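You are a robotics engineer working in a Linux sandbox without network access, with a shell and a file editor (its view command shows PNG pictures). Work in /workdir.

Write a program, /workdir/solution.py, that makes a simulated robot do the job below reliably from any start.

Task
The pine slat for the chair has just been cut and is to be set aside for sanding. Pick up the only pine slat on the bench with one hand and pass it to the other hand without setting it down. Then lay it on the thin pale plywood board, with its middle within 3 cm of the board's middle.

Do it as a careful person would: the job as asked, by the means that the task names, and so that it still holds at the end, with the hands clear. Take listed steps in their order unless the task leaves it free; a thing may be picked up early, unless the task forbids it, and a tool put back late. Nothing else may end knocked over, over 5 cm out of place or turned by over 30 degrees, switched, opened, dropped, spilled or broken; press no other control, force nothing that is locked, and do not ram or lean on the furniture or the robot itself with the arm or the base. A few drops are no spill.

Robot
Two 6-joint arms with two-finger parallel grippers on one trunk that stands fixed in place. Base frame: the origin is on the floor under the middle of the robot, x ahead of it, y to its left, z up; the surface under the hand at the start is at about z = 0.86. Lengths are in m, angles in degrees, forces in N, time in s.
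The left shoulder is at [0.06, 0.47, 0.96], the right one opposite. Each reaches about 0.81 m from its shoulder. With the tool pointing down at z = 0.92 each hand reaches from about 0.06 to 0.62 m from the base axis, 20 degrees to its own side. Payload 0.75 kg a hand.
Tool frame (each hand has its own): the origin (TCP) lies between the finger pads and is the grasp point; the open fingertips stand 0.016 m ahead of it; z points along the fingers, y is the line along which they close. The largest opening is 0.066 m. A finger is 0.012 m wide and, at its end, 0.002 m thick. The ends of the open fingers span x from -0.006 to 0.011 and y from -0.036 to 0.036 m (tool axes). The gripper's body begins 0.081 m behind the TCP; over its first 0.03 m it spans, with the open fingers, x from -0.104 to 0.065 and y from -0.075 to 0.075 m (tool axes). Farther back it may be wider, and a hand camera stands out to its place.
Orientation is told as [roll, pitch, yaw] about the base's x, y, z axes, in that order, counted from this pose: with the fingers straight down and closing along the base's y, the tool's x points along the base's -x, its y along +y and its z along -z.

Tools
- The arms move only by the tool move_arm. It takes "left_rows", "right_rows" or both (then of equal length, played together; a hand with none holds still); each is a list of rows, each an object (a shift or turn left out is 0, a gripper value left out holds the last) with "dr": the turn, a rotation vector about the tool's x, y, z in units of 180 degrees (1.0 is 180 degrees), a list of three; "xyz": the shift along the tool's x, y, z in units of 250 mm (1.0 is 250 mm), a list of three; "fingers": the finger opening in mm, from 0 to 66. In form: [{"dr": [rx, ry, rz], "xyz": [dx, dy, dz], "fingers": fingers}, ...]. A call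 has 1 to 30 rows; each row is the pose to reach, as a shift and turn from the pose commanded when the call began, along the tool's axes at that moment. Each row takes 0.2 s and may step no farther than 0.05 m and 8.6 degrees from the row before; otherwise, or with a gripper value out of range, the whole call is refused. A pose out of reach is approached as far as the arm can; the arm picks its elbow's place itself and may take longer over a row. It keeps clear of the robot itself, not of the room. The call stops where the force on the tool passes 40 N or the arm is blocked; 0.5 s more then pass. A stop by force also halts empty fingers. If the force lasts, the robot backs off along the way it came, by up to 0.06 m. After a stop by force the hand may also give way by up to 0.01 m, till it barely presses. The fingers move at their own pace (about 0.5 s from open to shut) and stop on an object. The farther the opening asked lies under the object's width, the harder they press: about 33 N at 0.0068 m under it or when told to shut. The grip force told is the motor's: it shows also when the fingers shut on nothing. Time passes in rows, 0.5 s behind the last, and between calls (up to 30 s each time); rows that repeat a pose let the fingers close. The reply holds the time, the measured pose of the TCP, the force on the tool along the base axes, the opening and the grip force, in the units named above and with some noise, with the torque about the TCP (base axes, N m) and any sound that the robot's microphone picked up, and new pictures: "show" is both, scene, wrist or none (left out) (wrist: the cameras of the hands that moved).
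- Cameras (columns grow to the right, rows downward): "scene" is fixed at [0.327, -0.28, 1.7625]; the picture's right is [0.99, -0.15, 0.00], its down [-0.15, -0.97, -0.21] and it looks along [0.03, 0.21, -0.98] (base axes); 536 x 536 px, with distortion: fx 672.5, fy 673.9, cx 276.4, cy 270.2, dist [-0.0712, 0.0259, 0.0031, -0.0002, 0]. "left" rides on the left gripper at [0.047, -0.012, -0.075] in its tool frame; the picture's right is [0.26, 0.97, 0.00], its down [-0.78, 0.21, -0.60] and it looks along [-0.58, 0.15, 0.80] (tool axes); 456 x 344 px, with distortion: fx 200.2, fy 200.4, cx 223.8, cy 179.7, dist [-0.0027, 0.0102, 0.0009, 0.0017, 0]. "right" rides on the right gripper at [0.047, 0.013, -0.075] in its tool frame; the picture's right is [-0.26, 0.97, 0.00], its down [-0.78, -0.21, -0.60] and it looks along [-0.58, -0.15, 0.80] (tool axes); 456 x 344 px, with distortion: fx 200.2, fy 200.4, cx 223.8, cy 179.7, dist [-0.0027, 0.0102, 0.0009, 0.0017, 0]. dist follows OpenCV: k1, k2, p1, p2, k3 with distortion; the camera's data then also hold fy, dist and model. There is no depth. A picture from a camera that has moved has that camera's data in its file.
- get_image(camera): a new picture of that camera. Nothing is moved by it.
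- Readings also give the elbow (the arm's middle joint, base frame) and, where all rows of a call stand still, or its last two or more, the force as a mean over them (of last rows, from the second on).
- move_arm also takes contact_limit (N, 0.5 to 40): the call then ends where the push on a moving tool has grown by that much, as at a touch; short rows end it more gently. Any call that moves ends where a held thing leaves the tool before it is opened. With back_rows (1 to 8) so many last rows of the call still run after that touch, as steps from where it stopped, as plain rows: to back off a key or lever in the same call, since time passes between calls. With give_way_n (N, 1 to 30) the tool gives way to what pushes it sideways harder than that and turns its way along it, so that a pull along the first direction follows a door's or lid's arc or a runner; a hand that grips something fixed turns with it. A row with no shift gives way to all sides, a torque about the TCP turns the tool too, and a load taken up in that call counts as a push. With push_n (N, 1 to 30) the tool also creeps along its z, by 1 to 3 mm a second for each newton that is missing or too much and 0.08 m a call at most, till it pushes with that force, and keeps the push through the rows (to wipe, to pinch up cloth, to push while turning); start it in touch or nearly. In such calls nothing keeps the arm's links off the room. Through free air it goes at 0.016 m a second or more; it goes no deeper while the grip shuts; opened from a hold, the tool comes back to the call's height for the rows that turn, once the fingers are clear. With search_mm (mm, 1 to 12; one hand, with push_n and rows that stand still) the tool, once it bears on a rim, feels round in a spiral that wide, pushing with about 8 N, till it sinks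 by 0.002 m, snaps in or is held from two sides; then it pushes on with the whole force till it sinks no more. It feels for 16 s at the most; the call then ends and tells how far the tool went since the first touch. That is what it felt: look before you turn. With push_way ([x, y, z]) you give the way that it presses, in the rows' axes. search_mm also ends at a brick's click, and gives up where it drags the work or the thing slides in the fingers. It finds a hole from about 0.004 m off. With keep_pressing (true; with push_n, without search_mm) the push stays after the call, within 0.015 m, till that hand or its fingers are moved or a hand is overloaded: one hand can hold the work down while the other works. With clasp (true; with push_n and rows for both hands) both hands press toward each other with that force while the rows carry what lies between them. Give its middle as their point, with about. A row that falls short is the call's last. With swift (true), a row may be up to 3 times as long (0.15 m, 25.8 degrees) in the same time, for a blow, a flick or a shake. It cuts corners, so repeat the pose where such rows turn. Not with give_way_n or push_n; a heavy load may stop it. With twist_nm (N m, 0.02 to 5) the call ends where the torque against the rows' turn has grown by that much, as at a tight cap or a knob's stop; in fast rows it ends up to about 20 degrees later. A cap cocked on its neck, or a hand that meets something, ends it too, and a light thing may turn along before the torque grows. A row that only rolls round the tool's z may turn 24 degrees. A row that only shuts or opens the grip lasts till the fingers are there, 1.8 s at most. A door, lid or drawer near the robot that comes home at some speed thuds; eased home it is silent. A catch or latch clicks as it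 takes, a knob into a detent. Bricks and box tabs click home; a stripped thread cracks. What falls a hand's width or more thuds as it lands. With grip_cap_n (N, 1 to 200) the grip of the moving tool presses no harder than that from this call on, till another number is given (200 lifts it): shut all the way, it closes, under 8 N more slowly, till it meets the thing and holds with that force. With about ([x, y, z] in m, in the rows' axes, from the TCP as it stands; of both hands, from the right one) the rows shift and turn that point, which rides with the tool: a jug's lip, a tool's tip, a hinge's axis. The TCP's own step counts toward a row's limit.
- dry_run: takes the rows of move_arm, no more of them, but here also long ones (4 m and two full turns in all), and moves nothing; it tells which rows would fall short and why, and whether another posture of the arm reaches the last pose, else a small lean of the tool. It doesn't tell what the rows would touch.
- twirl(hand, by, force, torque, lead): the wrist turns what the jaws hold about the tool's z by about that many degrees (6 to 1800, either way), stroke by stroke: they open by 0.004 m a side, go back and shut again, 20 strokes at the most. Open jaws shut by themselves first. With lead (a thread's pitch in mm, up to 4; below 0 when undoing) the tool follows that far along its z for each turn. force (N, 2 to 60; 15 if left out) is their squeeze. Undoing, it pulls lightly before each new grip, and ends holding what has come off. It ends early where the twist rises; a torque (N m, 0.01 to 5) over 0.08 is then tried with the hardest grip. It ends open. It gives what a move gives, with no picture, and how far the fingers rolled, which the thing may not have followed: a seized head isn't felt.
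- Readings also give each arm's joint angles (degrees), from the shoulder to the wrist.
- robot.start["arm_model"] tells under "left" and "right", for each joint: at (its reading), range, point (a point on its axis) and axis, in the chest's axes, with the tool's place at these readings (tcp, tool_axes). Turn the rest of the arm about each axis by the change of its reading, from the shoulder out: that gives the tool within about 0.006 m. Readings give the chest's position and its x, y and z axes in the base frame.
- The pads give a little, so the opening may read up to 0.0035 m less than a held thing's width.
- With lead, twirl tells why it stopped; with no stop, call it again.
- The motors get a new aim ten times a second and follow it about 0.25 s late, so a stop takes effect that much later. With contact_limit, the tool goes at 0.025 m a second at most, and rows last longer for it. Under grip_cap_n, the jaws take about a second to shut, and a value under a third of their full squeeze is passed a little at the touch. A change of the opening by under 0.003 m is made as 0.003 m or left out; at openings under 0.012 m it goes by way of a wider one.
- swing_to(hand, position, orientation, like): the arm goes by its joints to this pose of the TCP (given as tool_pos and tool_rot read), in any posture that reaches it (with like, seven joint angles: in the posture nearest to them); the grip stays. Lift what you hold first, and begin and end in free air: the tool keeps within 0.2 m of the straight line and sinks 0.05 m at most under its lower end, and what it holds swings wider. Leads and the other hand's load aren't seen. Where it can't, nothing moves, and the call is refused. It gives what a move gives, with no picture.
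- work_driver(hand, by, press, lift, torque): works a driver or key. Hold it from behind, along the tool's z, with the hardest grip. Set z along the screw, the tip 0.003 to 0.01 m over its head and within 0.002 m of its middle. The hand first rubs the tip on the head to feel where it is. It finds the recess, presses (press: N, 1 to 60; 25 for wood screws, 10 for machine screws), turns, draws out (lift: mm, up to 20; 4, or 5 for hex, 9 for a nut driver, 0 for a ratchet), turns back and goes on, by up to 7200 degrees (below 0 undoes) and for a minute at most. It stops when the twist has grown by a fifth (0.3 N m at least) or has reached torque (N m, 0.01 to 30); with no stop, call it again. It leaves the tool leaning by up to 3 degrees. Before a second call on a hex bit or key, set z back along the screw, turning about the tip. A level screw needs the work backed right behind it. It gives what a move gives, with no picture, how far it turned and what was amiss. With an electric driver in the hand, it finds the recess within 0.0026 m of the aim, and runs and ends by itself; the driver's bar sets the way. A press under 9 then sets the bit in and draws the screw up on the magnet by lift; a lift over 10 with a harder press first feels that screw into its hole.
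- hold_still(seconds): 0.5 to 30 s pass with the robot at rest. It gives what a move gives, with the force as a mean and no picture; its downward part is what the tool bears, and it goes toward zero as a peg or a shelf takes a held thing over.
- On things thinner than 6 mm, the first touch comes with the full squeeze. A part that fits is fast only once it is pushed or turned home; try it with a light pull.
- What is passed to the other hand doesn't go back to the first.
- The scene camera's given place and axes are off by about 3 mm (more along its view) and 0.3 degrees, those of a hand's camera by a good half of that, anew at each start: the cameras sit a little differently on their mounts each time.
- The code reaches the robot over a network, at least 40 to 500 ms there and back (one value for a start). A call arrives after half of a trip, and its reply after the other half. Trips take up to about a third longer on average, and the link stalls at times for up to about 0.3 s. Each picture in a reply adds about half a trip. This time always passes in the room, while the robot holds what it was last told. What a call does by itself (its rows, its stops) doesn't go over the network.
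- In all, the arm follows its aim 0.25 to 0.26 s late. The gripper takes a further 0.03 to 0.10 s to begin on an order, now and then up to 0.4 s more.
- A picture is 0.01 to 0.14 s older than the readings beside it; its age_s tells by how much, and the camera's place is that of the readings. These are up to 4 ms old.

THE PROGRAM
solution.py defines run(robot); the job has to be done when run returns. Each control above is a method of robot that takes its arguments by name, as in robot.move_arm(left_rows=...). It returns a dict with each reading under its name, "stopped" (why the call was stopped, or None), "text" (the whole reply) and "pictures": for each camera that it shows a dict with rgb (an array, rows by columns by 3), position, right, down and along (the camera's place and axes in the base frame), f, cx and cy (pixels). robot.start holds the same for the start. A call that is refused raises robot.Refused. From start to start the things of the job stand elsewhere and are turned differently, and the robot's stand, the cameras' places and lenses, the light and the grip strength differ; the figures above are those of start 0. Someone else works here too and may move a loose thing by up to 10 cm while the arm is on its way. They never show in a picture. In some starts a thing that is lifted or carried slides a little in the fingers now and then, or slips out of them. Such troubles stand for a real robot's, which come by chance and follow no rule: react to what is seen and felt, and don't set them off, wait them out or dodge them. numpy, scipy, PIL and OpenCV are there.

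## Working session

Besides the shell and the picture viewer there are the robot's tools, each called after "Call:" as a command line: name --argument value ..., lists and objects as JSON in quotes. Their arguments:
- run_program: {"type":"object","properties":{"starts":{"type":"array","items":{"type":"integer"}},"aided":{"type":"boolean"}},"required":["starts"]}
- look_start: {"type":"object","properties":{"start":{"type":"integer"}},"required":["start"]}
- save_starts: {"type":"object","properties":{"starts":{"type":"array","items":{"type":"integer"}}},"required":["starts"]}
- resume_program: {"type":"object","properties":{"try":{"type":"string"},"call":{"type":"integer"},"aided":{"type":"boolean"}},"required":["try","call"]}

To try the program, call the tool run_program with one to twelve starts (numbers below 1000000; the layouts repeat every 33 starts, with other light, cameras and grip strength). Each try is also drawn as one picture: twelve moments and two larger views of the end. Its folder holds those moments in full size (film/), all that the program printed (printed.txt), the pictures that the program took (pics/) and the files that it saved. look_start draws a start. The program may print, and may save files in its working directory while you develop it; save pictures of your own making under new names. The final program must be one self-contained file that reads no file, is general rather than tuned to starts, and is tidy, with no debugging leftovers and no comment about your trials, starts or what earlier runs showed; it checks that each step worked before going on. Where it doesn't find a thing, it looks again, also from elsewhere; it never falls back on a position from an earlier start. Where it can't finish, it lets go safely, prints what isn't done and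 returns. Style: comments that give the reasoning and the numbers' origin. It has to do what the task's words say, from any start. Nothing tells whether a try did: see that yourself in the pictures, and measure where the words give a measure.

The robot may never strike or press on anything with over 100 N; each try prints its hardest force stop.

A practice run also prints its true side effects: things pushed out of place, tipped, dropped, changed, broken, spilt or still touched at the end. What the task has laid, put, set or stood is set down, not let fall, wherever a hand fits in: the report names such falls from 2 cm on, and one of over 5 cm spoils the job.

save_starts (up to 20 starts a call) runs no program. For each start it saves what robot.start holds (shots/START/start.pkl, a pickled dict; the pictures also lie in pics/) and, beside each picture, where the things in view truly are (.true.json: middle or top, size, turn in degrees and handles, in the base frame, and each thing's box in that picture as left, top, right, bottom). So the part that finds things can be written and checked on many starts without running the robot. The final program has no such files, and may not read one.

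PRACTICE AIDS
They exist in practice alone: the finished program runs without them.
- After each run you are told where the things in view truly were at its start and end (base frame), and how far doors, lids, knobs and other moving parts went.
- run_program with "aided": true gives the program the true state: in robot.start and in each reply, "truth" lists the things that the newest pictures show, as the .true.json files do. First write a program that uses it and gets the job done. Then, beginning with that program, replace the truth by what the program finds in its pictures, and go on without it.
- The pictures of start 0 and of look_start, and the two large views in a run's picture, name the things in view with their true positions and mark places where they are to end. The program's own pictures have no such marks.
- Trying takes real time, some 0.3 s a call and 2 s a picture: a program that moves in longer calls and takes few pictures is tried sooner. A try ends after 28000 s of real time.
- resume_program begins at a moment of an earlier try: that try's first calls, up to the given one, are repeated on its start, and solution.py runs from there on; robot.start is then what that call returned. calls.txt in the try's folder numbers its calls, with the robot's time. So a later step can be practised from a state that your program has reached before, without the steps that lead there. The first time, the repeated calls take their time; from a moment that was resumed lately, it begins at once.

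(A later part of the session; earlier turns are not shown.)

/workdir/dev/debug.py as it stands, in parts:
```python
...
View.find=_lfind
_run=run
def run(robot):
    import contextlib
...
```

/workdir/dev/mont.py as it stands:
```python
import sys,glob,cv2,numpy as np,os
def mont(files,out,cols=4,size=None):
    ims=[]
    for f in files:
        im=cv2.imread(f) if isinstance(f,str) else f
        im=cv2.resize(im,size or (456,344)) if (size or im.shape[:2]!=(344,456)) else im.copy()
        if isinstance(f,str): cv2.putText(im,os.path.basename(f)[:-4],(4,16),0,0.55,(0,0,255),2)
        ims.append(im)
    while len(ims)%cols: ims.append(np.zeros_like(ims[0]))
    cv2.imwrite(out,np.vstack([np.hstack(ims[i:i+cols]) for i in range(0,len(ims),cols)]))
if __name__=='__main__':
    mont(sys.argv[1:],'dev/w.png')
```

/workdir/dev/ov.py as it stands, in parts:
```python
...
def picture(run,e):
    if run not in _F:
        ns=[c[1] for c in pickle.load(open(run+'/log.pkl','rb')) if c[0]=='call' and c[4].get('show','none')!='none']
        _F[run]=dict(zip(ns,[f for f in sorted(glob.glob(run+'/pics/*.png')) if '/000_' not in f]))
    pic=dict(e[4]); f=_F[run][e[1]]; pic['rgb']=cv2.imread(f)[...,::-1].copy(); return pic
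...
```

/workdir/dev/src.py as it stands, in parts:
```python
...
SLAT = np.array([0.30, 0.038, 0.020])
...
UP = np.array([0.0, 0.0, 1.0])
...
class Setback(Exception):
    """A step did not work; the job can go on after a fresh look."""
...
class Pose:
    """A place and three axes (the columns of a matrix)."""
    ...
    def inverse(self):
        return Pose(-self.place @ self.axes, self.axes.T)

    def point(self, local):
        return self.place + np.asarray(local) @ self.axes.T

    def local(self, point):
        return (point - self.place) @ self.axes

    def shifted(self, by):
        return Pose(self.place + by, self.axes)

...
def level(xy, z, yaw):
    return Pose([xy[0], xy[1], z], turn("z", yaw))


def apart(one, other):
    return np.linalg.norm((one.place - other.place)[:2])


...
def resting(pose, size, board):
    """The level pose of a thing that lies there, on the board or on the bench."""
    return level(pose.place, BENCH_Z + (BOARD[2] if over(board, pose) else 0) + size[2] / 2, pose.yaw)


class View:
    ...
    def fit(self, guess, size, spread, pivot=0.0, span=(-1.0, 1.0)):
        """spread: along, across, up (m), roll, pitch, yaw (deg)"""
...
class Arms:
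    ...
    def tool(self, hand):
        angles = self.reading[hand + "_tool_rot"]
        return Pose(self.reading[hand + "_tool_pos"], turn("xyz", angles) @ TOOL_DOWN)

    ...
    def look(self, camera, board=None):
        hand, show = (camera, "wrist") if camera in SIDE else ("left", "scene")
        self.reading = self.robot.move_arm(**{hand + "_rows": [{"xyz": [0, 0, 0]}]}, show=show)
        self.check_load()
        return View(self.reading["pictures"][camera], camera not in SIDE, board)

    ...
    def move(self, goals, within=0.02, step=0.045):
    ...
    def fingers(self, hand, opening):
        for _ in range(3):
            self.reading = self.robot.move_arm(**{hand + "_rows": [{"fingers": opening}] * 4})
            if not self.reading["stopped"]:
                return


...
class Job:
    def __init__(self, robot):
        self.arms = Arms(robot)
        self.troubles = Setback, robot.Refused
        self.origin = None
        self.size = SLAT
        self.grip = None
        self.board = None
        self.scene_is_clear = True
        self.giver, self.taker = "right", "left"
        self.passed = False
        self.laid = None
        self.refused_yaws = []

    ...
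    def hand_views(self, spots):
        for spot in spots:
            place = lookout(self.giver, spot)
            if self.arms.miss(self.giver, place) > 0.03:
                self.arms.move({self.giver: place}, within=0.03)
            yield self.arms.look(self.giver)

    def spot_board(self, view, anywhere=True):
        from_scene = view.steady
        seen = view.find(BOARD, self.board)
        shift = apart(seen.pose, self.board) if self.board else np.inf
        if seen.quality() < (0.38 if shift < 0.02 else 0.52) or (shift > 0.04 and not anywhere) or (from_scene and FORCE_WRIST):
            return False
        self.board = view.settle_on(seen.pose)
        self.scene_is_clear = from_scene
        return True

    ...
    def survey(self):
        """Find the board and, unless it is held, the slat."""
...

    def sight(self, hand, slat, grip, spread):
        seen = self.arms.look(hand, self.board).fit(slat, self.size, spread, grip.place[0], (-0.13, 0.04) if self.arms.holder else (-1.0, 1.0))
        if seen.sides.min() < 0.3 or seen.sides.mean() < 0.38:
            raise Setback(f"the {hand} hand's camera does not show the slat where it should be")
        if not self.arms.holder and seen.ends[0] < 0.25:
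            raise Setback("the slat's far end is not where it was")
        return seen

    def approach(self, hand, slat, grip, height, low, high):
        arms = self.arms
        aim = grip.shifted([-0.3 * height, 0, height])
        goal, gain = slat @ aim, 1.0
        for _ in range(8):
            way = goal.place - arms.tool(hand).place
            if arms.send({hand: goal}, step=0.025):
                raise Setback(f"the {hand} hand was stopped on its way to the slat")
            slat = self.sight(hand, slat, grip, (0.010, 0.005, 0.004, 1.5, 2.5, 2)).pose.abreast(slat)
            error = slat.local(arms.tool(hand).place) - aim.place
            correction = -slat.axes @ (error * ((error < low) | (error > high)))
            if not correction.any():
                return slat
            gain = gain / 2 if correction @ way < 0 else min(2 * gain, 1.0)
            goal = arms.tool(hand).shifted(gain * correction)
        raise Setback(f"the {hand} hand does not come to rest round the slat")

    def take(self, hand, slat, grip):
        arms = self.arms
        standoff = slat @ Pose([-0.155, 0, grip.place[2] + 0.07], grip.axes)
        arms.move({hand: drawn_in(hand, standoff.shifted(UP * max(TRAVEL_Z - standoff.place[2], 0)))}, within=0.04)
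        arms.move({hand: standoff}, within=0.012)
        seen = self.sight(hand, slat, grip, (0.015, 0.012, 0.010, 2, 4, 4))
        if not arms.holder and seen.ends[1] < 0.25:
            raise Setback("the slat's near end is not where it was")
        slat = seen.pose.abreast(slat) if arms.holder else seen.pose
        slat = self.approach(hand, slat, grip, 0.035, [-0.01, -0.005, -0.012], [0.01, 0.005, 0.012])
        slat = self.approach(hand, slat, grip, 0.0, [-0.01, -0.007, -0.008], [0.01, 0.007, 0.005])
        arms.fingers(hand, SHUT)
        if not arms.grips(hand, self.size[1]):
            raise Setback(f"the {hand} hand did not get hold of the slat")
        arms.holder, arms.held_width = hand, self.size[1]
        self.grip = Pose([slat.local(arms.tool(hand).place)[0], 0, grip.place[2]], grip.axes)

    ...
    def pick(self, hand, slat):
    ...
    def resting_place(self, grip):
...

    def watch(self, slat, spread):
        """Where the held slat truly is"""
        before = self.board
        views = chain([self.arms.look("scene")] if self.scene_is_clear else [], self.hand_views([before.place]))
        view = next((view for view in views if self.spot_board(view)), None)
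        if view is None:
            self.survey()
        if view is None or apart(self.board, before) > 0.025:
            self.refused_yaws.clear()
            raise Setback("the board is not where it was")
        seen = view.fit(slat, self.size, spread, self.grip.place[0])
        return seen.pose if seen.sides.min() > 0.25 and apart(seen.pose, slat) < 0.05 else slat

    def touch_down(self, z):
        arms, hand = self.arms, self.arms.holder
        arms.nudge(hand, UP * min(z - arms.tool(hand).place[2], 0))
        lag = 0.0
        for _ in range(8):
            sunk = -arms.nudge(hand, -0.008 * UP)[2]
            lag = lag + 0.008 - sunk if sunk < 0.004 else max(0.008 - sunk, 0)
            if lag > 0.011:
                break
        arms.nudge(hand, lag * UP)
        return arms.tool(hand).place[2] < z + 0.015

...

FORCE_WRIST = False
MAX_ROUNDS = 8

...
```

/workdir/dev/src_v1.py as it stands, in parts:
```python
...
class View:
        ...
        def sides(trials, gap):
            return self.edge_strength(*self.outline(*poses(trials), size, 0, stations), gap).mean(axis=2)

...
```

View /workdir/dev/w.png

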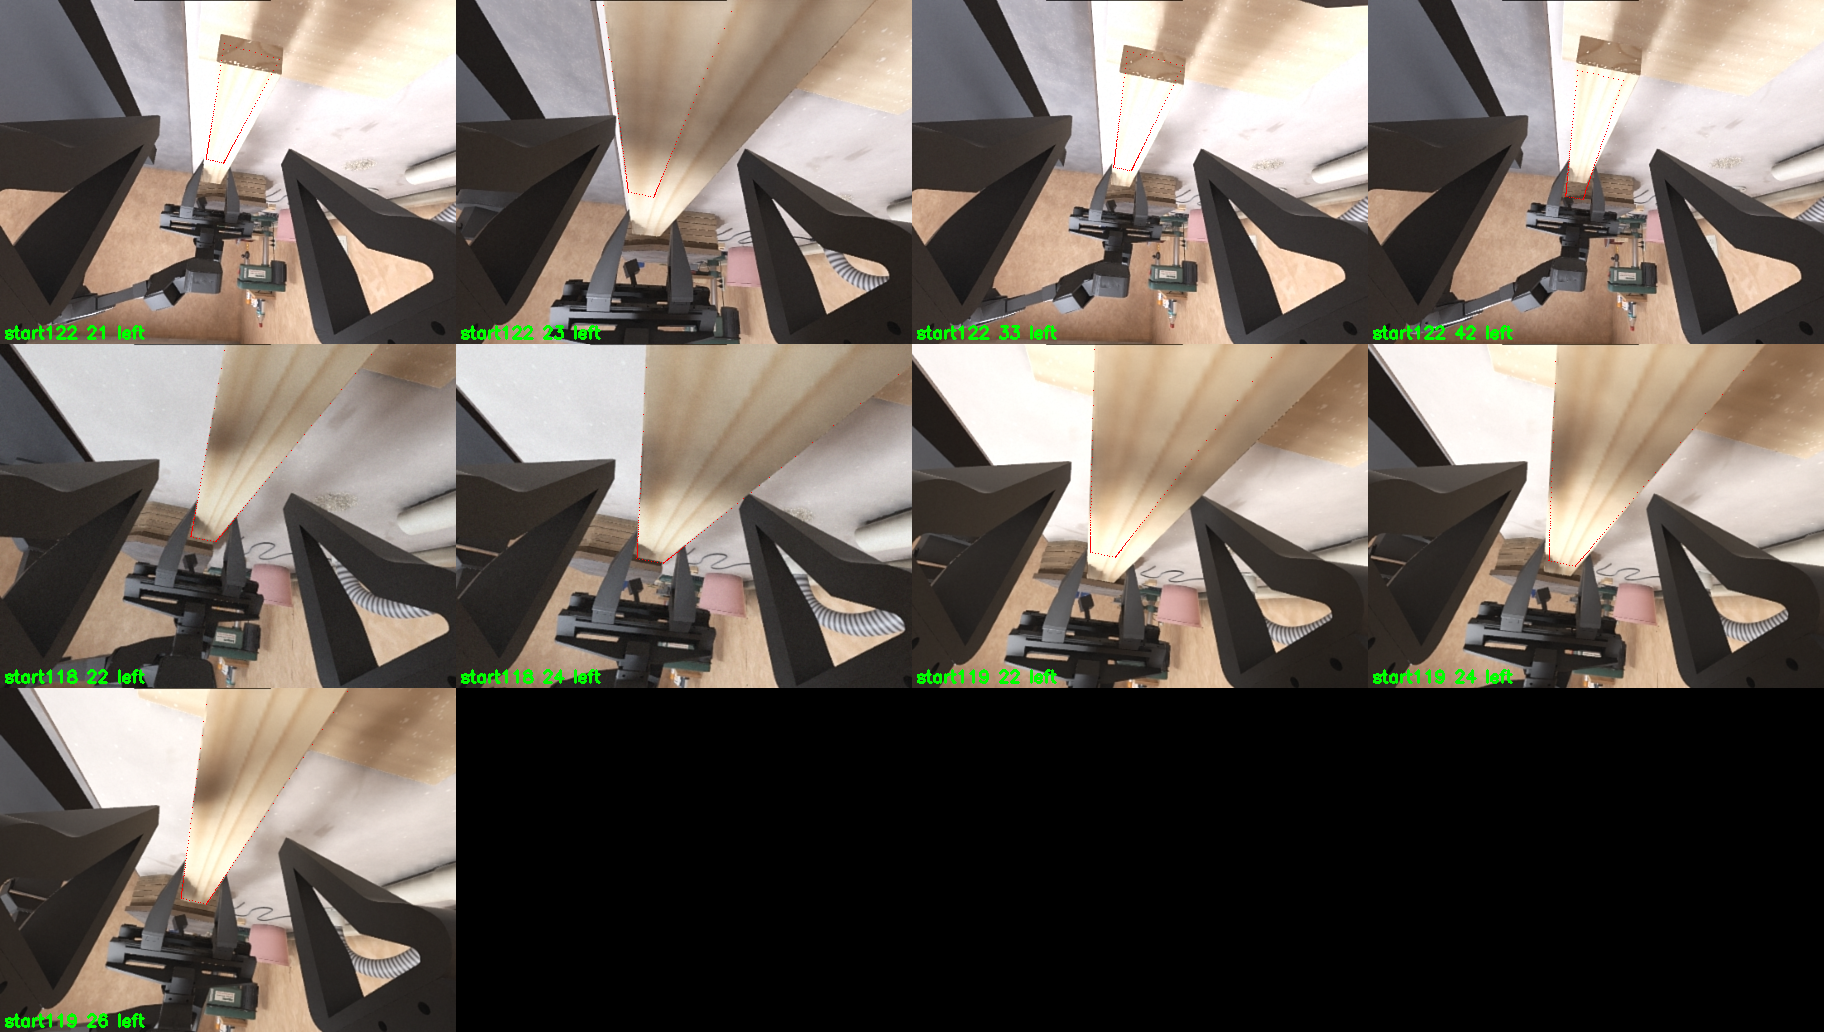

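```bash
cd /workdir && grep -h "take<hand_over" runs/017_start119/trace.txt runs/017_start118/trace.txt runs/016_start103/trace.txt | cut -c1-165; cat > dev/t10.py <<'E'
import sys,pickle,glob; sys.path.insert(0,'dev')
import cv2,numpy as np
from src import *
from ov import picture
from multiprocessing import Pool
np.set_printoptions(precision=1,suppress=True,linewidth=200)
J=[]
for run in sorted(glob.glob('runs/01[67]*')):
    log=pickle.load(open(run+'/log.pkl','rb'))
    f=[e for e in log if e[0]=='fit' and e[3]=='take<hand_over']
    e=f[1]; J.append((run,e))
SP=[(0.010,0.005,0.004,1.5,2.5,2),(0.010,0.010,0.010,1.5,3,3)]
def one(a):
    run,e=a; v=View(picture(run,e),False); g=Pose(*e[5]); piv=e[8]; arm=np.array([piv,0,0])
    ref=max((v.fit(p,SLAT,sp,piv,e[9]) for sp in SP for p in (g,Pose(*e[10]))),key=lambda s:s.sides.prod())
    rng=np.random.default_rng(1); o=f"{run[5:]:14s} ref{ref.sides*100}"
    P=[rng.normal(0,1,6)*[0,.009,.014,1,3,3] for _ in range(6)]
    for sp in SP:
        errs=[]
        for p in P:
            R=Rotation.from_rotvec(np.radians(p[3:])).as_matrix(); gg=ref.pose@Pose(arm+p[:3]-R@arm,R)
            r=v.fit(gg,SLAT,sp,piv,e[9]); d=ref.pose.local(r.pose.point(arm))
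            errs.append(np.hypot(d[1],d[2])*1000)
        o+=f" {np.array(errs)}"
    return o
cv2.setNumThreads(1)
with Pool(2) as p: print('\n'.join(p.map(one,J,1)))
E
time python3 dev/t10.py
```

```text
 18 t48 take<hand_over Lx15 [ 449.1  123.3 1060.3] [ -0.2 -36.8 -89.2] F[-16.3  10.3  -6.5] w66.1 g0
 19 t49 take<hand_over Lx4 [ 450.8  116.7 1038.2] [  0.1 -37.9 -90.5] F[ 1.9 -1.1  5.6] w66.1 g0
 20    fit left S take<hand_over sides[73.  80.6] ends[ 3.8 21.1] d[ 29.2   3.  -34.2] ypr[-0.5  5.9 -0.3] tcp[-193.    -3.8  105.2] [ -0.7 -41.3   1. ]
 21 t52 take<hand_over Lx7 [452.4  18.2 966.3] [ -1.6 -31.1 -89.2] F[-19.7  17.8  -5.2] w66.1 g0
 22    fit left S take<hand_over sides[30.8 78.1] ends[7.2 0. ] d[11.  -4.6 13.9] ypr[-0.1 -0.7  0.1] tcp[-68.    4.2  25.9] [  0.8 -33.9  -0.8]
 23 t54 take<hand_over Lx1 [453.2  17.3 974.9] [ -1.7 -31.  -89.1] F[-20.2  17.3  -5.2] w66.1 g0
 24    fit left S take<hand_over sides[69.3 68.3] ends[37.6  0. ] d[ 5.   4.3 16. ] ypr[ 1.1 -1.7  2.1] tcp[-61.    1.4  19.7] [  1.  -32.1  -3.3]
 25 t57 take<hand_over Lx4 [451.7  16.5 997.4] [ -2.  -30.8 -89. ] F[-18.4  15.9  -7.4] w66.1 g0
 26    fit left S take<hand_over sides[77.3 77.7] ends[65.7  0. ] d[13.4 -1.   3. ] ypr[-0.8 -2.5  0. ] tcp[-66.8   1.   40. ] [  1.9 -29.4  -3.6]
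 27 t59 take<hand_over Lx4 [453.1   7.9 950. ] [  0.5 -35.  -90.7] F[ 22.5 -19.4   0.9] w66.1 g0
 28    fit left S take<hand_over sides[70.6 73.5] ends[48.9  0. ] d[9.2 0.5 0.8] ypr[ 0.  -0.7 -0.9] tcp[-55.    0.8  -8.3] [ -0.1 -32.9  -0.1]
 29 t61 take<hand_over Lx1 [451.2   9.3 953.6] [  0.  -34.8 -90.4] F[ 0.6 -0.6 -8.1] w66.1 g0
 30    fit left S take<hand_over sides[67.4 75.8] ends[62.3  0. ] d[18.8 -0.1 -0.4] ypr[-0.  -0.1  0.1] tcp[-66.   -1.1  -3.1] [  0.1 -32.7  -0.6]
 31 t63 take<hand_over Lx4 [451.    9.3 967.3] [  0.  -34.8 -90.4] F[ 0.3  0.  -8.8] w66.1 g0
 32    fit left S take<hand_over sides[71.6 77.5] ends[69.4  0. ] d[11.  -0.2 -0.5] ypr[-0.1 -0.2  0.2] tcp[-57.6  -0.7  10.5] [  0.4 -32.4  -0.9]
 18 t50 take<hand_over Lx15 [ 441.1   98.6 1060.2] [  0.7 -34.8 -90.1] F[-17.2  10.6  -8.4] w66.1 g0
 19 t51 take<hand_over Lx1 [ 442.2   92.3 1045.4] [  0.7 -35.5 -90.6] F[ 5.8 -3.7  8.1] w66.1 g0
 20    fit left S take<hand_over sides[71.1 75.5] ends[50.6 11.1] d[ 1.1  2.4 11.3] ypr[-2.8  2.5  0. ] tcp[-156.2   -7.    68.6] [  2.5 -37.8   0.1]
 21 t55 take<hand_over Lx7 [ 442.5   -5.6 1013.2] [  0.  -32.8 -92.8] F[-22.2  20.7  -9.6] w66.1 g0
 22    fit left S take<hand_over sides[77.3 78.4] ends[68.5  0. ] d[3.2 2.2 0. ] ypr[ 0.6  1.4 -0. ] tcp[-61.   -4.   41.5] [ -0.6 -36.4  -0.3]
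 23 t57 take<hand_over Lx4 [447.4 -16.5 985.3] [  0.8 -31.6 -92.6] F[0.9 1.2 5. ] w66.1 g0
 24    fit left S take<hand_over sides[76.6 75.9] ends[47.2  0. ] d[11.6 -0.   0.3] ypr[ 0.2  0.2 -0.6] tcp[-56.9   1.   11.3] [ -0.6 -35.3   1. ]
 19 t42 take<hand_over Lx15 [ 353.9   28.3 1061.7] [ -1.4 -34.  -89.1] F[-12.2  13.   -7.5] w66.0 g0 S[0.361, -0.139, 0.977] y85.0 t4
 20 t43 take<hand_over Lx1 [ 355.2   22.5 1049.9] [ -1.1 -35.  -89.7] F[ 1.6 -0.9  5.8] w66.0 g0 S[0.361, -0.139, 0.977] y85.0 t4
 21    fit left S take<hand_over sides[73.4 78.9] ends[46.3 13.2] d[ 4.3 12.2 33.2] ypr[-4.1 -0.2  0.3] tcp[-156.1  -18.4   51.5] [  3.9 -35.2   0.1]
 22 t46 take<hand_over Lx6 [ 365.3  -72.4 1035.5] [ -1.3 -34.3 -93.6] F[-16.2  22.1  -8.2] w66.0 g0 S[0.362, -0.139, 0.977] y85.0 t4
 23    fit left S take<hand_over sides[77.8 77.9] ends[47.8  0. ] d[ 8.3 -3.9 -3.9] ypr[-0.6 -0.7 -0.2] tcp[-66.   3.  44.] [  0.5 -33.9   0.3]
 24 t49 take<hand_over Lx4 [ 361.7  -83.6 1005.3] [ -1.7 -35.3 -93.9] F[ 4.6 -6.1  5.8] w66.0 g0 S[0.362, -0.139, 0.977] y85.0 t4
 25    fit left S take<hand_over sides[75.4 78.4] ends[73.3  0. ] d[ 7.4  0.9 -0.9] ypr[ 0.4  0.6 -0.6] tcp[-54.5  -0.2  10.8] [ -0.5 -35.3   0.5]
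016_start101   ref[75.4 77.4] [0.1 0.4 0.9 0.5 0.2 1.1] [0.2 0.1 0.2 0.5 0.1 0.7]
016_start103   ref[77.8 77.8] [0.2 0.3 0.7 0.7 0.  0.8] [0.5 0.5 0.2 0.5 0.  0.7]
016_start112   ref[72.5 74.6] [0.7 0.6 0.5 0.4 0.1 0.6] [0.5 0.5 0.3 0.5 0.1 0.5]
016_start117   ref[74.3 75.5] [0.  0.2 0.9 0.6 0.1 1.1] [0.4 0.1 0.1 0.6 0.1 0.9]
016_start2     ref[74.8 76.5] [0.3 0.5 0.9 0.2 0.2 0.8] [0.4 0.1 0.1 0.1 0.3 0.2]
016_start25    ref[77.6 77.3] [0.8 0.6 0.9 0.8 0.2 1.3] [0.6 0.3 0.6 0.8 0.1 0.9]
016_start26    ref[77.2 79.8] [0.1 0.2 0.5 0.6 0.1 0.7] [0.1 0.2 0.2 0.5 0.  0.5]
016_start30    ref[77.6 78.9] [0.2 0.1 0.7 0.8 0.2 1.2] [0.3 0.2 0.3 0.8 0.1 0.9]
016_start73    ref[80.2 75.5] [0.8 0.7 0.7 0.7 0.1 1.1] [1.  0.9 0.3 0.7 0.1 1.2]
016_start98    ref[76.8 76.8] [0.2 0.3 0.6 0.9 0.2 1. ] [0.2 0.  0.2 1.  0.1 0.5]
017_start118   ref[77.5 78.4] [0.4 0.4 0.6 0.6 0.  0.9] [0.3 0.1 0.3 0.2 0.1 0.7]
017_start119   ref[73.3 76.6] [0.3 0.4 0.1 0.4 0.3 0.7] [0.3 0.2 0.  0.  0.3 0.3]
017_start120   ref[75.3 75.4] [0.5 1.1 1.2 1.6 0.3 1.3] [0.4 0.7 0.1 0.7 0.3 0.9]
017_start121   ref[78.3 77.4] [0.2 0.5 0.4 0.4 0.1 0.7] [0.2 0.2 0.2 0.2 0.1 0.4]
017_start122   ref[75.  75.3] [0.1 0.4 0.  0.1 0.3 0.1] [0.  0.2 0.2 0.2 0.3 0.1]
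017_start123   ref[77.5 75.2] [0.2 0.7 0.9 0.8 0.4 1. ] [0.1 0.7 0.7 0.8 0.3 0.9]
017_start124   ref[77.4 77. ] [0.1 0.2 0.5 0.6 0.1 0.7] [0.2 0.4 0.3 0.4 0.1 0.6]
017_start125   ref[77.  78.9] [0.5 0.8 0.5 0.5 0.2 0.7] [0.4 0.6 0.2 0.2 0.3 0.3]
017_start126   ref[75.7 80.6] [0.4 0.5 0.5 1.1 0.1 0.3] [0.6 0.3 0.3 0.6 0.2 0.1]
017_start127   ref[75.5 78.6] [0.2 0.1 0.5 0.4 0.2 0.8] [0.1 0.2 0.1 0.2 0.2 0.5]
real	1m10.415s
user	1m24.768s
sys	0m2.600s
```

```bash
cd /workdir && python3 - <<'E'
import sys,pickle,glob,numpy as np
for who in ('take<pick','take<hand_over'):
    for stage in (0,1):
        v=[]
        for run in sorted(glob.glob('runs/01[2367]*')):
            for e in pickle.load(open(run+'/log.pkl','rb')):
                if e[0]=='fit' and e[3]==who and (e[7][0]>0.012)==(stage==0) and not (who=='take<pick' and e[2]=='left'): v.append((round(min(e[11])*100),run[5:].replace('start',''),e[1]))
        v.sort(); print(who,stage,len(v),v[:9],np.median([x[0] for x in v]))
v=[]
for run in sorted(glob.glob('runs/01[2367]*')):
    for e in pickle.load(open(run+'/log.pkl','rb')):
        if e[0]=='fit' and e[3]=='take<pick' and e[2]=='right': v.append((round(e[12][0]*100),run[5:].replace('start',''),e[1]))
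v.sort(); print('far end',v[:10])
v=[]
for run in sorted(glob.glob('runs/01[2367]*')):
    for e in pickle.load(open(run+'/log.pkl','rb')):
        if e[0]=='fit' and e[3]=='take<pick' and e[2]=='right' and e[7][0]>0.012: v.append((round(e[12][1]*100),run[5:].replace('start',''),e[1]))
v.sort(); print('near end',v[:10])
v=[]
for run in sorted(glob.glob('runs/01[2367]*')):
    for e in pickle.load(open(run+'/log.pkl','rb')):
        if e[0]=='fit' and e[3].startswith('watch') and e[2]=='scene': v.append((round(min(e[11])*100),run[5:].replace('start',''),e[1]))
v.sort(); print('watch',[x for x in v if x[1][:3]=='017'][:10])
E
```

```text
take<pick 0 40 [(45, '016_117', 6), (48, '013_117', 6), (56, '016_112', 6), (62, '013_112', 6), (74, '012_107', 6), (74, '013_109', 6), (74, '013_114', 6), (75, '012_101', 6), (75, '012_105', 6)] 77.0
take<pick 1 106 [(65, '016_30', 10), (72, '012_107', 12), (73, '016_73', 20), (73, '017_127', 13), (74, '012_105', 10), (75, '012_101', 8), (75, '012_103', 11), (75, '012_106', 15), (75, '013_103', 11)] 77.0
take<hand_over 0 47 [(29, '017_122', 33), (40, '017_123', 22), (47, '012_104', 21), (49, '017_122', 42), (50, '017_122', 21), (52, '013_114', 22), (58, '016_112', 24), (60, '012_102', 21), (63, '016_117', 24)] 72.0
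take<hand_over 1 146 [(29, '017_122', 23), (31, '017_119', 22), (59, '013_111', 26), (62, '012_108', 23), (62, '013_116', 23), (66, '012_103', 123), (66, '012_106', 31), (66, '013_103', 23), (67, '016_117', 32)] 73.0
far end [(43, '012_103', 5), (43, '013_103', 5), (45, '013_117', 6), (46, '016_117', 6), (48, '017_124', 5), (48, '017_124', 7), (49, '016_103', 5), (50, '016_25', 9), (60, '016_30', 10), (61, '013_114', 6)]
near end [(40, '016_73', 16), (44, '012_107', 6), (58, '016_30', 6), (79, '012_42', 11), (79, '016_26', 7), (80, '013_115', 6), (80, '016_112', 6), (80, '017_120', 6), (80, '017_124', 5), (81, '012_103', 5)]
watch [(37, '017_124', 32), (38, '017_123', 37), (40, '017_118', 33), (42, '017_120', 35), (42, '017_127', 36), (50, '017_122', 61), (51, '017_127', 44), (56, '017_120', 41), (57, '017_124', 38), (57, '017_125', 39)]
```

```bash
cd /workdir && python3 - <<'E'
s=open('dev/src.py').read()
def rep(a,b):
    global s
    assert s.count(a)==1,(s.count(a),a)
    s=s.replace(a,b)
rep("def sight(self, hand, slat, grip, spread):","def sight(self, hand, slat, grip, spread, least):")
rep("if seen.sides.min() < 0.3 or seen.sides.mean() < 0.38:","if seen.sides.min() < least:")
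rep("self.sight(hand, slat, grip, (0.010, 0.005, 0.004, 1.5, 2.5, 2))","self.sight(hand, slat, grip, (0.010, 0.010, 0.010, 1.5, 3, 3), 0.42)")
rep("self.sight(hand, slat, grip, (0.015, 0.012, 0.010, 2, 4, 4))","self.sight(hand, slat, grip, (0.015, 0.012, 0.010, 2, 3, 4), 0.33)")
rep("Pose([-0.155, 0, grip.place[2] + 0.07], grip.axes)","Pose([-0.09 if arms.holder else -0.155, 0, grip.place[2] + 0.07], grip.axes)")
rep("        self.scene_is_clear = True\n","")
rep("        self.scene_is_clear = from_scene\n","")
rep("        from_scene = view.steady\n","")
rep(" or (from_scene and FORCE_WRIST)","")
rep("FORCE_WRIST = False\n","")
old=s[s.index("    def watch("):s.index("    def touch_down(")]
rep(old,'''    def watch(self, slat, spread):
        """Where the held slat truly is"""
        before, board_seen = self.board, False
        for view in chain([self.arms.look("scene")], self.hand_views([before.place])):
            if self.spot_board(view, anywhere=not board_seen):
                board_seen = True
                if apart(self.board, before) > 0.04:
                    break
                seen = view.fit(slat, self.size, spread, self.grip.place[0])
                if seen.sides.min() > 0.27 and apart(seen.pose, slat) < 0.05:
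                    return seen.pose
        if not board_seen:
            self.survey()
        if not board_seen or apart(self.board, before) > 0.04:
            self.refused_yaws.clear()
            raise Setback("the board is not where it was")
        return slat

''')
open('dev/src.py','w').write(s)
d=open('dev/debug.py').read()
if 'HOOK' not in d:
    d=d.replace("_run=run\n",'''HOOK=''
_carry=Job.carry; _lay=Job.lay_down; _send=Arms.send; _pick=Job.pick; _adv=Job.advance; _take=Job.take
def _drop(job):
    a=job.arms; h=a.holder; print('HOOK drop',h); a.fingers(h,50); a.fingers(h,0)
def _hcarry(self,slat,within=0.012):
    if 'slip1' in HOOK and not _STATE.get('s1'):
        _STATE['s1']=1; h=self.arms.holder; t=self.arms.tool(h); g=slat@self.grip; w=t.inverse()@g; k=np.random.uniform(0.1,1)
        self.arms.move({h:t@Pose(k*w.place,Rotation.from_rotvec(k*Rotation.from_matrix(w.axes).as_rotvec()).as_matrix())},step=0.03); _drop(self)
    return _carry(self,slat,within)
def _hlay(self):
    if 'slip2' in HOOK and not _STATE.get('s2'):
        _STATE['s2']=1; h=self.arms.holder; t=self.arms.tool(h); g=(self.resting_place(self.grip)@self.grip).shifted(0.08*UP); w=t.inverse()@g; k=np.random.uniform(0,1)
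        self.arms.move({h:t@Pose(k*w.place,Rotation.from_rotvec(k*Rotation.from_matrix(w.axes).as_rotvec()).as_matrix())},step=0.03); _drop(self)
    if 'board' in HOOK and not _STATE.get('b2'):
        _STATE['b2']=1; a=np.random.uniform(np.pi*0.9,np.pi*2.1); self.board=level(self.board.place[:2]+0.09*np.array([np.cos(a),np.sin(a)]),self.board.place[2],self.board.yaw+np.random.uniform(-15,15)); print('HOOK board',self.board.place)
    _lay(self)
    if 'repick' in HOOK and not _STATE.get('rp'):
        _STATE['rp']=1; seen=self.survey(); print('HOOK repick'); self.pick(self.taker,resting(seen.pose,self.size,self.board)); _lay(self)
def _hpick(self,hand,slat):
    if 'slat' in HOOK and not _STATE.get('sl'):
        _STATE['sl']=1; a=np.random.uniform(0,2*np.pi); r=np.random.uniform(0.03,0.1); slat=level(slat.place[:2]+r*np.array([np.cos(a),np.sin(a)]),slat.place[2],slat.yaw+np.random.uniform(-15,15)); print('HOOK slat',r,np.degrees(a))
    return _pick(self,hand,slat)
Job.carry=_hcarry; Job.lay_down=_hlay; Job.pick=_hpick
_run=run
''')
    open('dev/debug.py','w').write(d)
E
cat > dev/build.sh <<'E'
cd /workdir; cat dev/src.py dev/debug.py | sed "s/^HOOK=''/HOOK='$1'/" > solution.py; python3 -c "import solution"
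E
sh dev/build.sh "slat repick"; grep -n "^HOOK" solution.py
```

```text
797:HOOK='slat repick'
```

Call:
run_program --starts '[122,119,126,25,73,123,103,98]' --aided true

```text
start 122: the program ran to its end; ended at 159 s after 78 calls; force stops 0; side effects: none; picture: runs/018_start122/film.png
truly, at the start (base frame, m): rough cut pine slat middle [0.559, -0.177, 0.87], turned -22.0 degrees; plywood shim middle [0.481, -0.012, 0.864], turned -93.0 degrees; spare clamp pad middle [0.575, 0.137, 0.974], turned -65.0 degrees; white pail middle [0.68, 0.178, 0.903], turned -90.0 degrees; steel lacing needle middle [0.679, -0.668, 0.863], turned 90.0 degrees; filler tub lid middle [0.682, 0.315, 0.972], turned -60.0 degrees; wood filler tub middle [0.682, 0.315, 0.917], turned -60.0 degrees
truly, at the end (base frame, m): rough cut pine slat middle [0.484, -0.017, 0.879], turned 180.0 degrees; plywood shim middle [0.481, -0.015, 0.864], turned -92.0 degrees; spare clamp pad middle [0.575, 0.137, 0.974], turned -65.0 degrees; filler tub lid middle [0.682, 0.315, 0.972], turned -60.0 degrees
truly, parts that move: toolbox latch turns from 0 (shut) to 100 (open) degrees: 0 at the start, 0 to 0 on the way, 0 at the end; toolbox handle turns from 0 (shut) to 90 (open) degrees: -0 at the start, -0 to -0 on the way, -0 at the end
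Setback: the left hand did not get hold of the slat
Done.

start 119: the program ran to its end; ended at 164 s after 78 calls; force stops 0; side effects: none; picture: runs/018_start119/film.png
truly, at the start (base frame, m): rough cut pine slat middle [0.596, -0.264, 0.87], turned -22.0 degrees; plywood shim middle [0.504, 0.062, 0.864], turned -90.0 degrees; spare clamp pad middle [0.525, 0.188, 0.974], turned -65.0 degrees; white pail middle [0.63, 0.228, 0.903], turned -90.0 degrees; steel lacing needle middle [0.629, -0.618, 0.863], turned 90.0 degrees; filler tub lid middle [0.632, 0.365, 0.972], turned -60.0 degrees; wood filler tub middle [0.632, 0.365, 0.917], turned -60.0 degrees; rubbing alcohol bottle middle [0.61, 0.475, 0.939], turned -55.0 degrees; bar clamp middle [0.737, 0.371, 1.029], turned 39.0 degrees; bar clamp jaw middle [0.729, 0.365, 0.934], slid to -0.0006 (shut -0.016, open 0.227); lacing cord middle [0.751, -0.712, 0.863]; bar clamp middle [0.757, 0.347, 1.027], turned 35.0 degrees; bar clamp jaw middle [0.748, 0.341, 0.928], slid to -0.0006 (shut -0.01, open 0.23); pine offcut middle [0.715, -0.9, 0.87], turned -70.0 degrees; bar clamp screw handle middle [0.763, 0.393, 0.983], turned to 0.0 degrees (shut -180.0, open 1440.0)
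truly, at the end (base frame, m): rough cut pine slat middle [0.502, 0.055, 0.879], turned -169.0 degrees; plywood shim middle [0.504, 0.062, 0.864], turned -89.0 degrees; spare clamp pad middle [0.525, 0.188, 0.974], turned -65.0 degrees; filler tub lid middle [0.632, 0.365, 0.972], turned -60.0 degrees; rubbing alcohol bottle middle [0.61, 0.475, 0.939], turned -55.0 degrees; wood filler tub middle [0.632, 0.365, 0.917], turned -60.0 degrees; white pail middle [0.63, 0.228, 0.903], turned -90.0 degrees
truly, parts that move: bar clamp jaw slides from -16 (shut) to 227 (open) mm: -0.6 at the start, -0.6 to -0.6 on the way, -0.6 at the end; bar clamp jaw slides from -10 (shut) to 230 (open) mm: -0.6 at the start, -0.6 to -0.6 on the way, -0.6 at the end; bar clamp screw handle turns from -180 (shut) to 1440 (open) degrees: 0 at the start, 0 to 0 on the way, 0 at the end; toolbox latch turns from 0 (shut) to 100 (open) degrees: 0 at the start, 0 to 0 on the way, 0 at the end; toolbox handle turns from 0 (shut) to 90 (open) degrees: -0 at the start, -0 to -0 on the way, -0 at the end; toolbox lid turns from 0 (shut) to 105 (open) degrees: -0 at the start, -0 to -0 on the way, -0 at the end; blue spray bottle trigger turns from 0 (shut) to 22 (open) degrees: -0 at the start, -0 to -0 on the way, -0 at the end; spindle slides from -2 (shut) to 13 (open) mm: 0 at the start, 0 to 0 on the way, 0 at the end
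Setback: the slat's near end is not where it was
Setback: the left hand's camera does not show the slat where it should be
Done.

start 126: the program ran to its end; ended at 281 s after 88 calls; force stops 0; side effects: none; picture: runs/018_start126/film.png
truly, at the start (base frame, m): rough cut pine slat middle [0.455, -0.208, 0.87], turned -22.0 degrees; plywood shim middle [0.488, 0.017, 0.864], turned 82.0 degrees; spare clamp pad middle [0.525, 0.237, 0.974], turned -65.0 degrees; white pail middle [0.63, 0.278, 0.903], turned -90.0 degrees; filler tub lid middle [0.632, 0.415, 0.972], turned -60.0 degrees; pine offcut middle [0.715, -0.85, 0.87], turned -70.0 degrees; wood filler tub middle [0.632, 0.415, 0.917], turned -60.0 degrees; grey shop rag middle [0.748, 0.084, 0.874], its own corners [[0.674, 0.145, 0.88], [0.727, 0.085, 0.861], [0.785, -0.002, 0.861], [0.824, 0.118, 0.872]], 40% lying open; lacing cord middle [0.751, -0.662, 0.863]
truly, at the end (base frame, m): rough cut pine slat middle [0.489, 0.016, 0.879], turned 179.0 degrees; plywood shim middle [0.487, 0.026, 0.864], turned 81.0 degrees; spare clamp pad middle [0.525, 0.237, 0.974], turned -65.0 degrees; filler tub lid middle [0.632, 0.415, 0.972], turned -60.0 degrees; rubbing alcohol bottle middle [0.61, 0.525, 0.939], turned -55.0 degrees; wood filler tub middle [0.632, 0.415, 0.917], turned -60.0 degrees; white pail middle [0.63, 0.278, 0.903], turned -90.0 degrees
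truly, parts that move: toolbox latch turns from 0 (shut) to 100 (open) degrees: 0 at the start, 0 to 0 on the way, 0 at the end; toolbox handle turns from 0 (shut) to 90 (open) degrees: -0 at the start, -0 to -0 on the way, -0 at the end
Setback: the slat's near end is not where it was
Setback: the left hand does not come to rest round the slat
Done.

start 25: the program ran to its end; ended at 233 s after 86 calls; force stops 0; side effects: none; picture: runs/018_start25/film.png
truly, at the start (base frame, m): rough cut pine slat middle [0.47, -0.166, 0.87], turned -22.0 degrees; plywood shim middle [0.413, 0.015, 0.864], turned -93.0 degrees; spare clamp pad middle [0.525, 0.187, 0.974], turned -65.0 degrees; white pail middle [0.63, 0.228, 0.903], turned -90.0 degrees
truly, at the end (base frame, m): rough cut pine slat middle [0.413, 0.015, 0.879], turned -172.0 degrees; plywood shim middle [0.412, 0.018, 0.864], turned -93.0 degrees; alcohol bottle cap middle [0.61, 0.475, 1.014], turned -55.0 degrees; spare clamp pad middle [0.525, 0.187, 0.974], turned -65.0 degrees; filler tub lid middle [0.632, 0.365, 0.972], turned -60.0 degrees; rubbing alcohol bottle middle [0.61, 0.475, 0.939], turned -55.0 degrees; wood filler tub middle [0.632, 0.365, 0.917], turned -60.0 degrees; white pail middle [0.63, 0.228, 0.903], turned -90.0 degrees; toolbox lid middle [0.62, 0.7, 1.049], turned to -0.0 degrees (shut 0.0, open 105.0)
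truly, parts that move: toolbox latch turns from 0 (shut) to 100 (open) degrees: 0 at the start, 0 to 0 on the way, 0 at the end; toolbox handle turns from 0 (shut) to 90 (open) degrees: -0 at the start, -0 to -0 on the way, -0 at the end; toolbox lid turns from 0 (shut) to 105 (open) degrees: -0 at the start, -0 to -0 on the way, -0 at the end; bar clamp jaw slides from -16 (shut) to 227 (open) mm: -0.6 at the start, -0.6 to -0.6 on the way, -0.6 at the end; bar clamp jaw slides from -10 (shut) to 230 (open) mm: -0.6 at the start, -0.6 to -0.6 on the way, -0.6 at the end; bar clamp screw handle turns from -180 (shut) to 1440 (open) degrees: 0 at the start, 0 to 0 on the way, 0 at the end; bar clamp screw handle turns from -180 (shut) to 1440 (open) degrees: 0 at the start, 0 to 0 on the way, 0 at the end; blue spray bottle trigger turns from 0 (shut) to 22 (open) degrees: -0 at the start, -0 to -0 on the way, -0 at the end
Setback: the left hand's camera does not show the slat where it should be
Setback: the left hand does not come to rest round the slat
Done.

start 73: the program ran to its end; ended at 480 s after 151 calls; force stops 1, the hardest at 47 N; side effects: none; picture: runs/018_start73/film.png
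truly, at the start (base frame, m): rough cut pine slat middle [0.461, -0.144, 0.87], turned -22.0 degrees; plywood shim middle [0.465, 0.037, 0.864], turned -98.0 degrees; spare clamp pad middle [0.475, 0.188, 0.974], turned -65.0 degrees; white pail middle [0.58, 0.228, 0.903], turned -90.0 degrees; steel lacing needle middle [0.579, -0.618, 0.863], turned 90.0 degrees; filler tub lid middle [0.582, 0.365, 0.972], turned -60.0 degrees; wood filler tub middle [0.582, 0.365, 0.917], turned -60.0 degrees; lacing cord middle [0.701, -0.712, 0.863]; grey shop rag middle [0.698, 0.034, 0.874], its own corners [[0.624, 0.096, 0.88], [0.677, 0.035, 0.861], [0.735, -0.052, 0.861], [0.774, 0.068, 0.872]], 40% lying open; pine offcut middle [0.665, -0.9, 0.87], turned -70.0 degrees; rubbing alcohol bottle middle [0.56, 0.475, 0.939], turned -55.0 degrees; bar clamp middle [0.687, 0.371, 1.029], turned 39.0 degrees; bar clamp jaw middle [0.679, 0.365, 0.934], slid to -0.0006 (shut -0.016, open 0.227); bar clamp middle [0.707, 0.347, 1.027], turned 35.0 degrees; bar clamp jaw middle [0.698, 0.341, 0.928], slid to -0.0006 (shut -0.01, open 0.23)
truly, at the end (base frame, m): rough cut pine slat middle [0.468, 0.042, 0.879], turned -180.0 degrees; plywood shim middle [0.465, 0.046, 0.864], turned -99.0 degrees; spare clamp pad middle [0.475, 0.188, 0.974], turned -65.0 degrees; wood filler tub middle [0.582, 0.365, 0.917], turned -60.0 degrees; white pail middle [0.58, 0.228, 0.903], turned -90.0 degrees; bar clamp middle [0.687, 0.371, 1.029], turned 39.0 degrees; bar clamp screw handle middle [0.713, 0.393, 0.983], turned to 0.0 degrees (shut -180.0, open 1440.0); steel lacing needle middle [0.579, -0.618, 0.863], turned 90.0 degrees; bar clamp middle [0.707, 0.347, 1.027], turned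 35.0 degrees
truly, parts that move: bar clamp jaw slides from -16 (shut) to 227 (open) mm: -0.6 at the start, -0.6 to -0.6 on the way, -0.6 at the end; bar clamp jaw slides from -10 (shut) to 230 (open) mm: -0.6 at the start, -0.6 to -0.6 on the way, -0.6 at the end; bar clamp screw handle turns from -180 (shut) to 1440 (open) degrees: 0 at the start, 0 to 0 on the way, 0 at the end; toolbox latch turns from 0 (shut) to 100 (open) degrees: 0 at the start, 0 to 0 on the way, 0 at the end; toolbox handle turns from 0 (shut) to 90 (open) degrees: -0 at the start, -0 to -0 on the way, -0 at the end; blue spray bottle trigger turns from 0 (shut) to 22 (open) degrees: -0 at the start, -0 to -0 on the way, -0 at the end; toolbox lid turns from 0 (shut) to 105 (open) degrees: -0 at the start, -0 to -0 on the way, -0 at the end; bar clamp screw handle turns from -180 (shut) to 1440 (open) degrees: 0 at the start, 0 to 0 on the way, 0 at the end
Setback: the right hand's camera does not show the slat where it should be
Setback: the arm did not get to its goal
Done.

start 123: the program ran to its end; ended at 183 s after 95 calls; force stops 0; side effects: none; picture: runs/018_start123/film.png
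truly, at the start (base frame, m): rough cut pine slat middle [0.53, -0.159, 0.87], turned -22.0 degrees; plywood shim middle [0.414, 0.065, 0.864], turned -114.0 degrees; spare clamp pad middle [0.475, 0.238, 0.974], turned -65.0 degrees; white pail middle [0.58, 0.278, 0.903], turned -90.0 degrees; lacing cord middle [0.701, -0.662, 0.863]; pine offcut middle [0.665, -0.85, 0.87], turned -70.0 degrees; filler tub lid middle [0.582, 0.415, 0.972], turned -60.0 degrees; wood filler tub middle [0.582, 0.415, 0.917], turned -60.0 degrees; pine offcut middle [0.675, -0.92, 0.87], turned -125.0 degrees; alcohol bottle cap middle [0.56, 0.525, 1.014], turned -55.0 degrees
truly, at the end (base frame, m): rough cut pine slat middle [0.41, 0.057, 0.879], turned 168.0 degrees; plywood shim middle [0.414, 0.065, 0.864], turned -114.0 degrees; spare clamp pad middle [0.475, 0.238, 0.974], turned -65.0 degrees; alcohol bottle cap middle [0.56, 0.525, 1.014], turned -55.0 degrees; filler tub lid middle [0.582, 0.415, 0.972], turned -60.0 degrees; rubbing alcohol bottle middle [0.56, 0.525, 0.939], turned -55.0 degrees; wood filler tub middle [0.582, 0.415, 0.917], turned -60.0 degrees; white pail middle [0.58, 0.278, 0.903], turned -90.0 degrees; bar clamp middle [0.687, 0.421, 1.029], turned 39.0 degrees; bar clamp jaw middle [0.679, 0.415, 0.934], slid to -0.0006 (shut -0.016, open 0.227); blue spray bottle middle [0.644, 0.563, 0.976], turned -166.0 degrees; white spray bottle middle [0.686, 0.491, 0.994], turned -128.0 degrees; bar clamp middle [0.707, 0.397, 1.027], turned 35.0 degrees; bar clamp jaw middle [0.698, 0.391, 0.928], slid to -0.0006 (shut -0.01, open 0.23)
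truly, parts that move: toolbox latch turns from 0 (shut) to 100 (open) degrees: 0 at the start, 0 to 0 on the way, 0 at the end; bar clamp jaw slides from -16 (shut) to 227 (open) mm: -0.6 at the start, -0.6 to -0.6 on the way, -0.6 at the end; bar clamp screw handle turns from -180 (shut) to 1440 (open) degrees: 0 at the start, 0 to 0 on the way, 0 at the end; bar clamp jaw slides from -10 (shut) to 230 (open) mm: -0.6 at the start, -0.6 to -0.6 on the way, -0.6 at the end; toolbox handle turns from 0 (shut) to 90 (open) degrees: -0 at the start, -0 to -0 on the way, -0 at the end; blue spray bottle trigger turns from 0 (shut) to 22 (open) degrees: -0 at the start, -0 to -0 on the way, -0 at the end
Setback: the slat's near end is not where it was
Setback: the left hand does not come to rest round the slat
Done.

start 103: the program ran to its end; ended at 172 s after 78 calls; force stops 0; side effects: none; picture: runs/018_start103/film.png
truly, at the start (base frame, m): rough cut pine slat middle [0.497, -0.22, 0.87], turned -22.0 degrees; plywood shim middle [0.517, -0.025, 0.864], turned -104.0 degrees; spare clamp pad middle [0.525, 0.138, 0.974], turned -65.0 degrees; white pail middle [0.63, 0.178, 0.903], turned -90.0 degrees; filler tub lid middle [0.632, 0.315, 0.972], turned -60.0 degrees; wood filler tub middle [0.632, 0.315, 0.917], turned -60.0 degrees
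truly, at the end (base frame, m): rough cut pine slat middle [0.517, -0.033, 0.879], turned 174.0 degrees; plywood shim middle [0.517, -0.025, 0.864], turned -105.0 degrees; spare clamp pad middle [0.525, 0.138, 0.974], turned -65.0 degrees
truly, parts that move: toolbox latch turns from 0 (shut) to 100 (open) degrees: 0 at the start, 0 to 0 on the way, 0 at the end; toolbox lid turns from 0 (shut) to 105 (open) degrees: -0 at the start, -0 to -0 on the way, -0 at the end; toolbox handle turns from 0 (shut) to 90 (open) degrees: -0 at the start, -0 to -0 on the way, -0 at the end; blue spray bottle trigger turns from 0 (shut) to 22 (open) degrees: -0 at the start, -0 to -0 on the way, -0 at the end; bar clamp jaw slides from -16 (shut) to 227 (open) mm: -0.6 at the start, -0.6 to -0.6 on the way, -0.6 at the end; bar clamp jaw slides from -10 (shut) to 230 (open) mm: -0.6 at the start, -0.6 to -0.6 on the way, -0.6 at the end
Setback: the right hand's camera does not show the slat where it should be
Setback: the left hand's camera does not show the slat where it should be
Done.

start 98: the program ran to its end; ended at 248 s after 79 calls; force stops 0; side effects: none; picture: runs/018_start98/film.png
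truly, at the start (base frame, m): rough cut pine slat middle [0.579, -0.199, 0.87], turned -22.0 degrees; plywood shim middle [0.43, 0.032, 0.864], turned 100.0 degrees; spare clamp pad middle [0.525, 0.238, 0.974], turned -65.0 degrees; steel lacing needle middle [0.629, -0.568, 0.863], turned 90.0 degrees; white pail middle [0.63, 0.278, 0.903], turned -90.0 degrees; filler tub lid middle [0.632, 0.415, 0.972], turned -60.0 degrees; wood filler tub middle [0.632, 0.415, 0.917], turned -60.0 degrees; pine offcut middle [0.715, -0.85, 0.87], turned -70.0 degrees
truly, at the end (base frame, m): rough cut pine slat middle [0.427, 0.023, 0.879], turned -161.0 degrees; plywood shim middle [0.43, 0.032, 0.864], turned 100.0 degrees; spare clamp pad middle [0.525, 0.238, 0.974], turned -65.0 degrees; filler tub lid middle [0.632, 0.415, 0.972], turned -60.0 degrees; wood filler tub middle [0.632, 0.415, 0.917], turned -60.0 degrees; toolbox latch middle [0.613, 0.643, 1.009], turned to 0.0 degrees (shut 0.0, open 100.0); white pail middle [0.63, 0.278, 0.903], turned -90.0 degrees; steel lacing needle middle [0.629, -0.568, 0.863], turned 90.0 degrees; toolbox handle middle [0.617, 0.708, 1.072], turned to -0.0 degrees (shut 0.0, open 90.0)
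truly, parts that move: toolbox latch turns from 0 (shut) to 100 (open) degrees: 0 at the start, 0 to 0 on the way, 0 at the end; toolbox handle turns from 0 (shut) to 90 (open) degrees: -0 at the start, -0 to -0 on the way, -0 at the end
Setback: the slat's near end is not where it was
Setback: the left hand's camera does not show the slat where it should be
Done.
```

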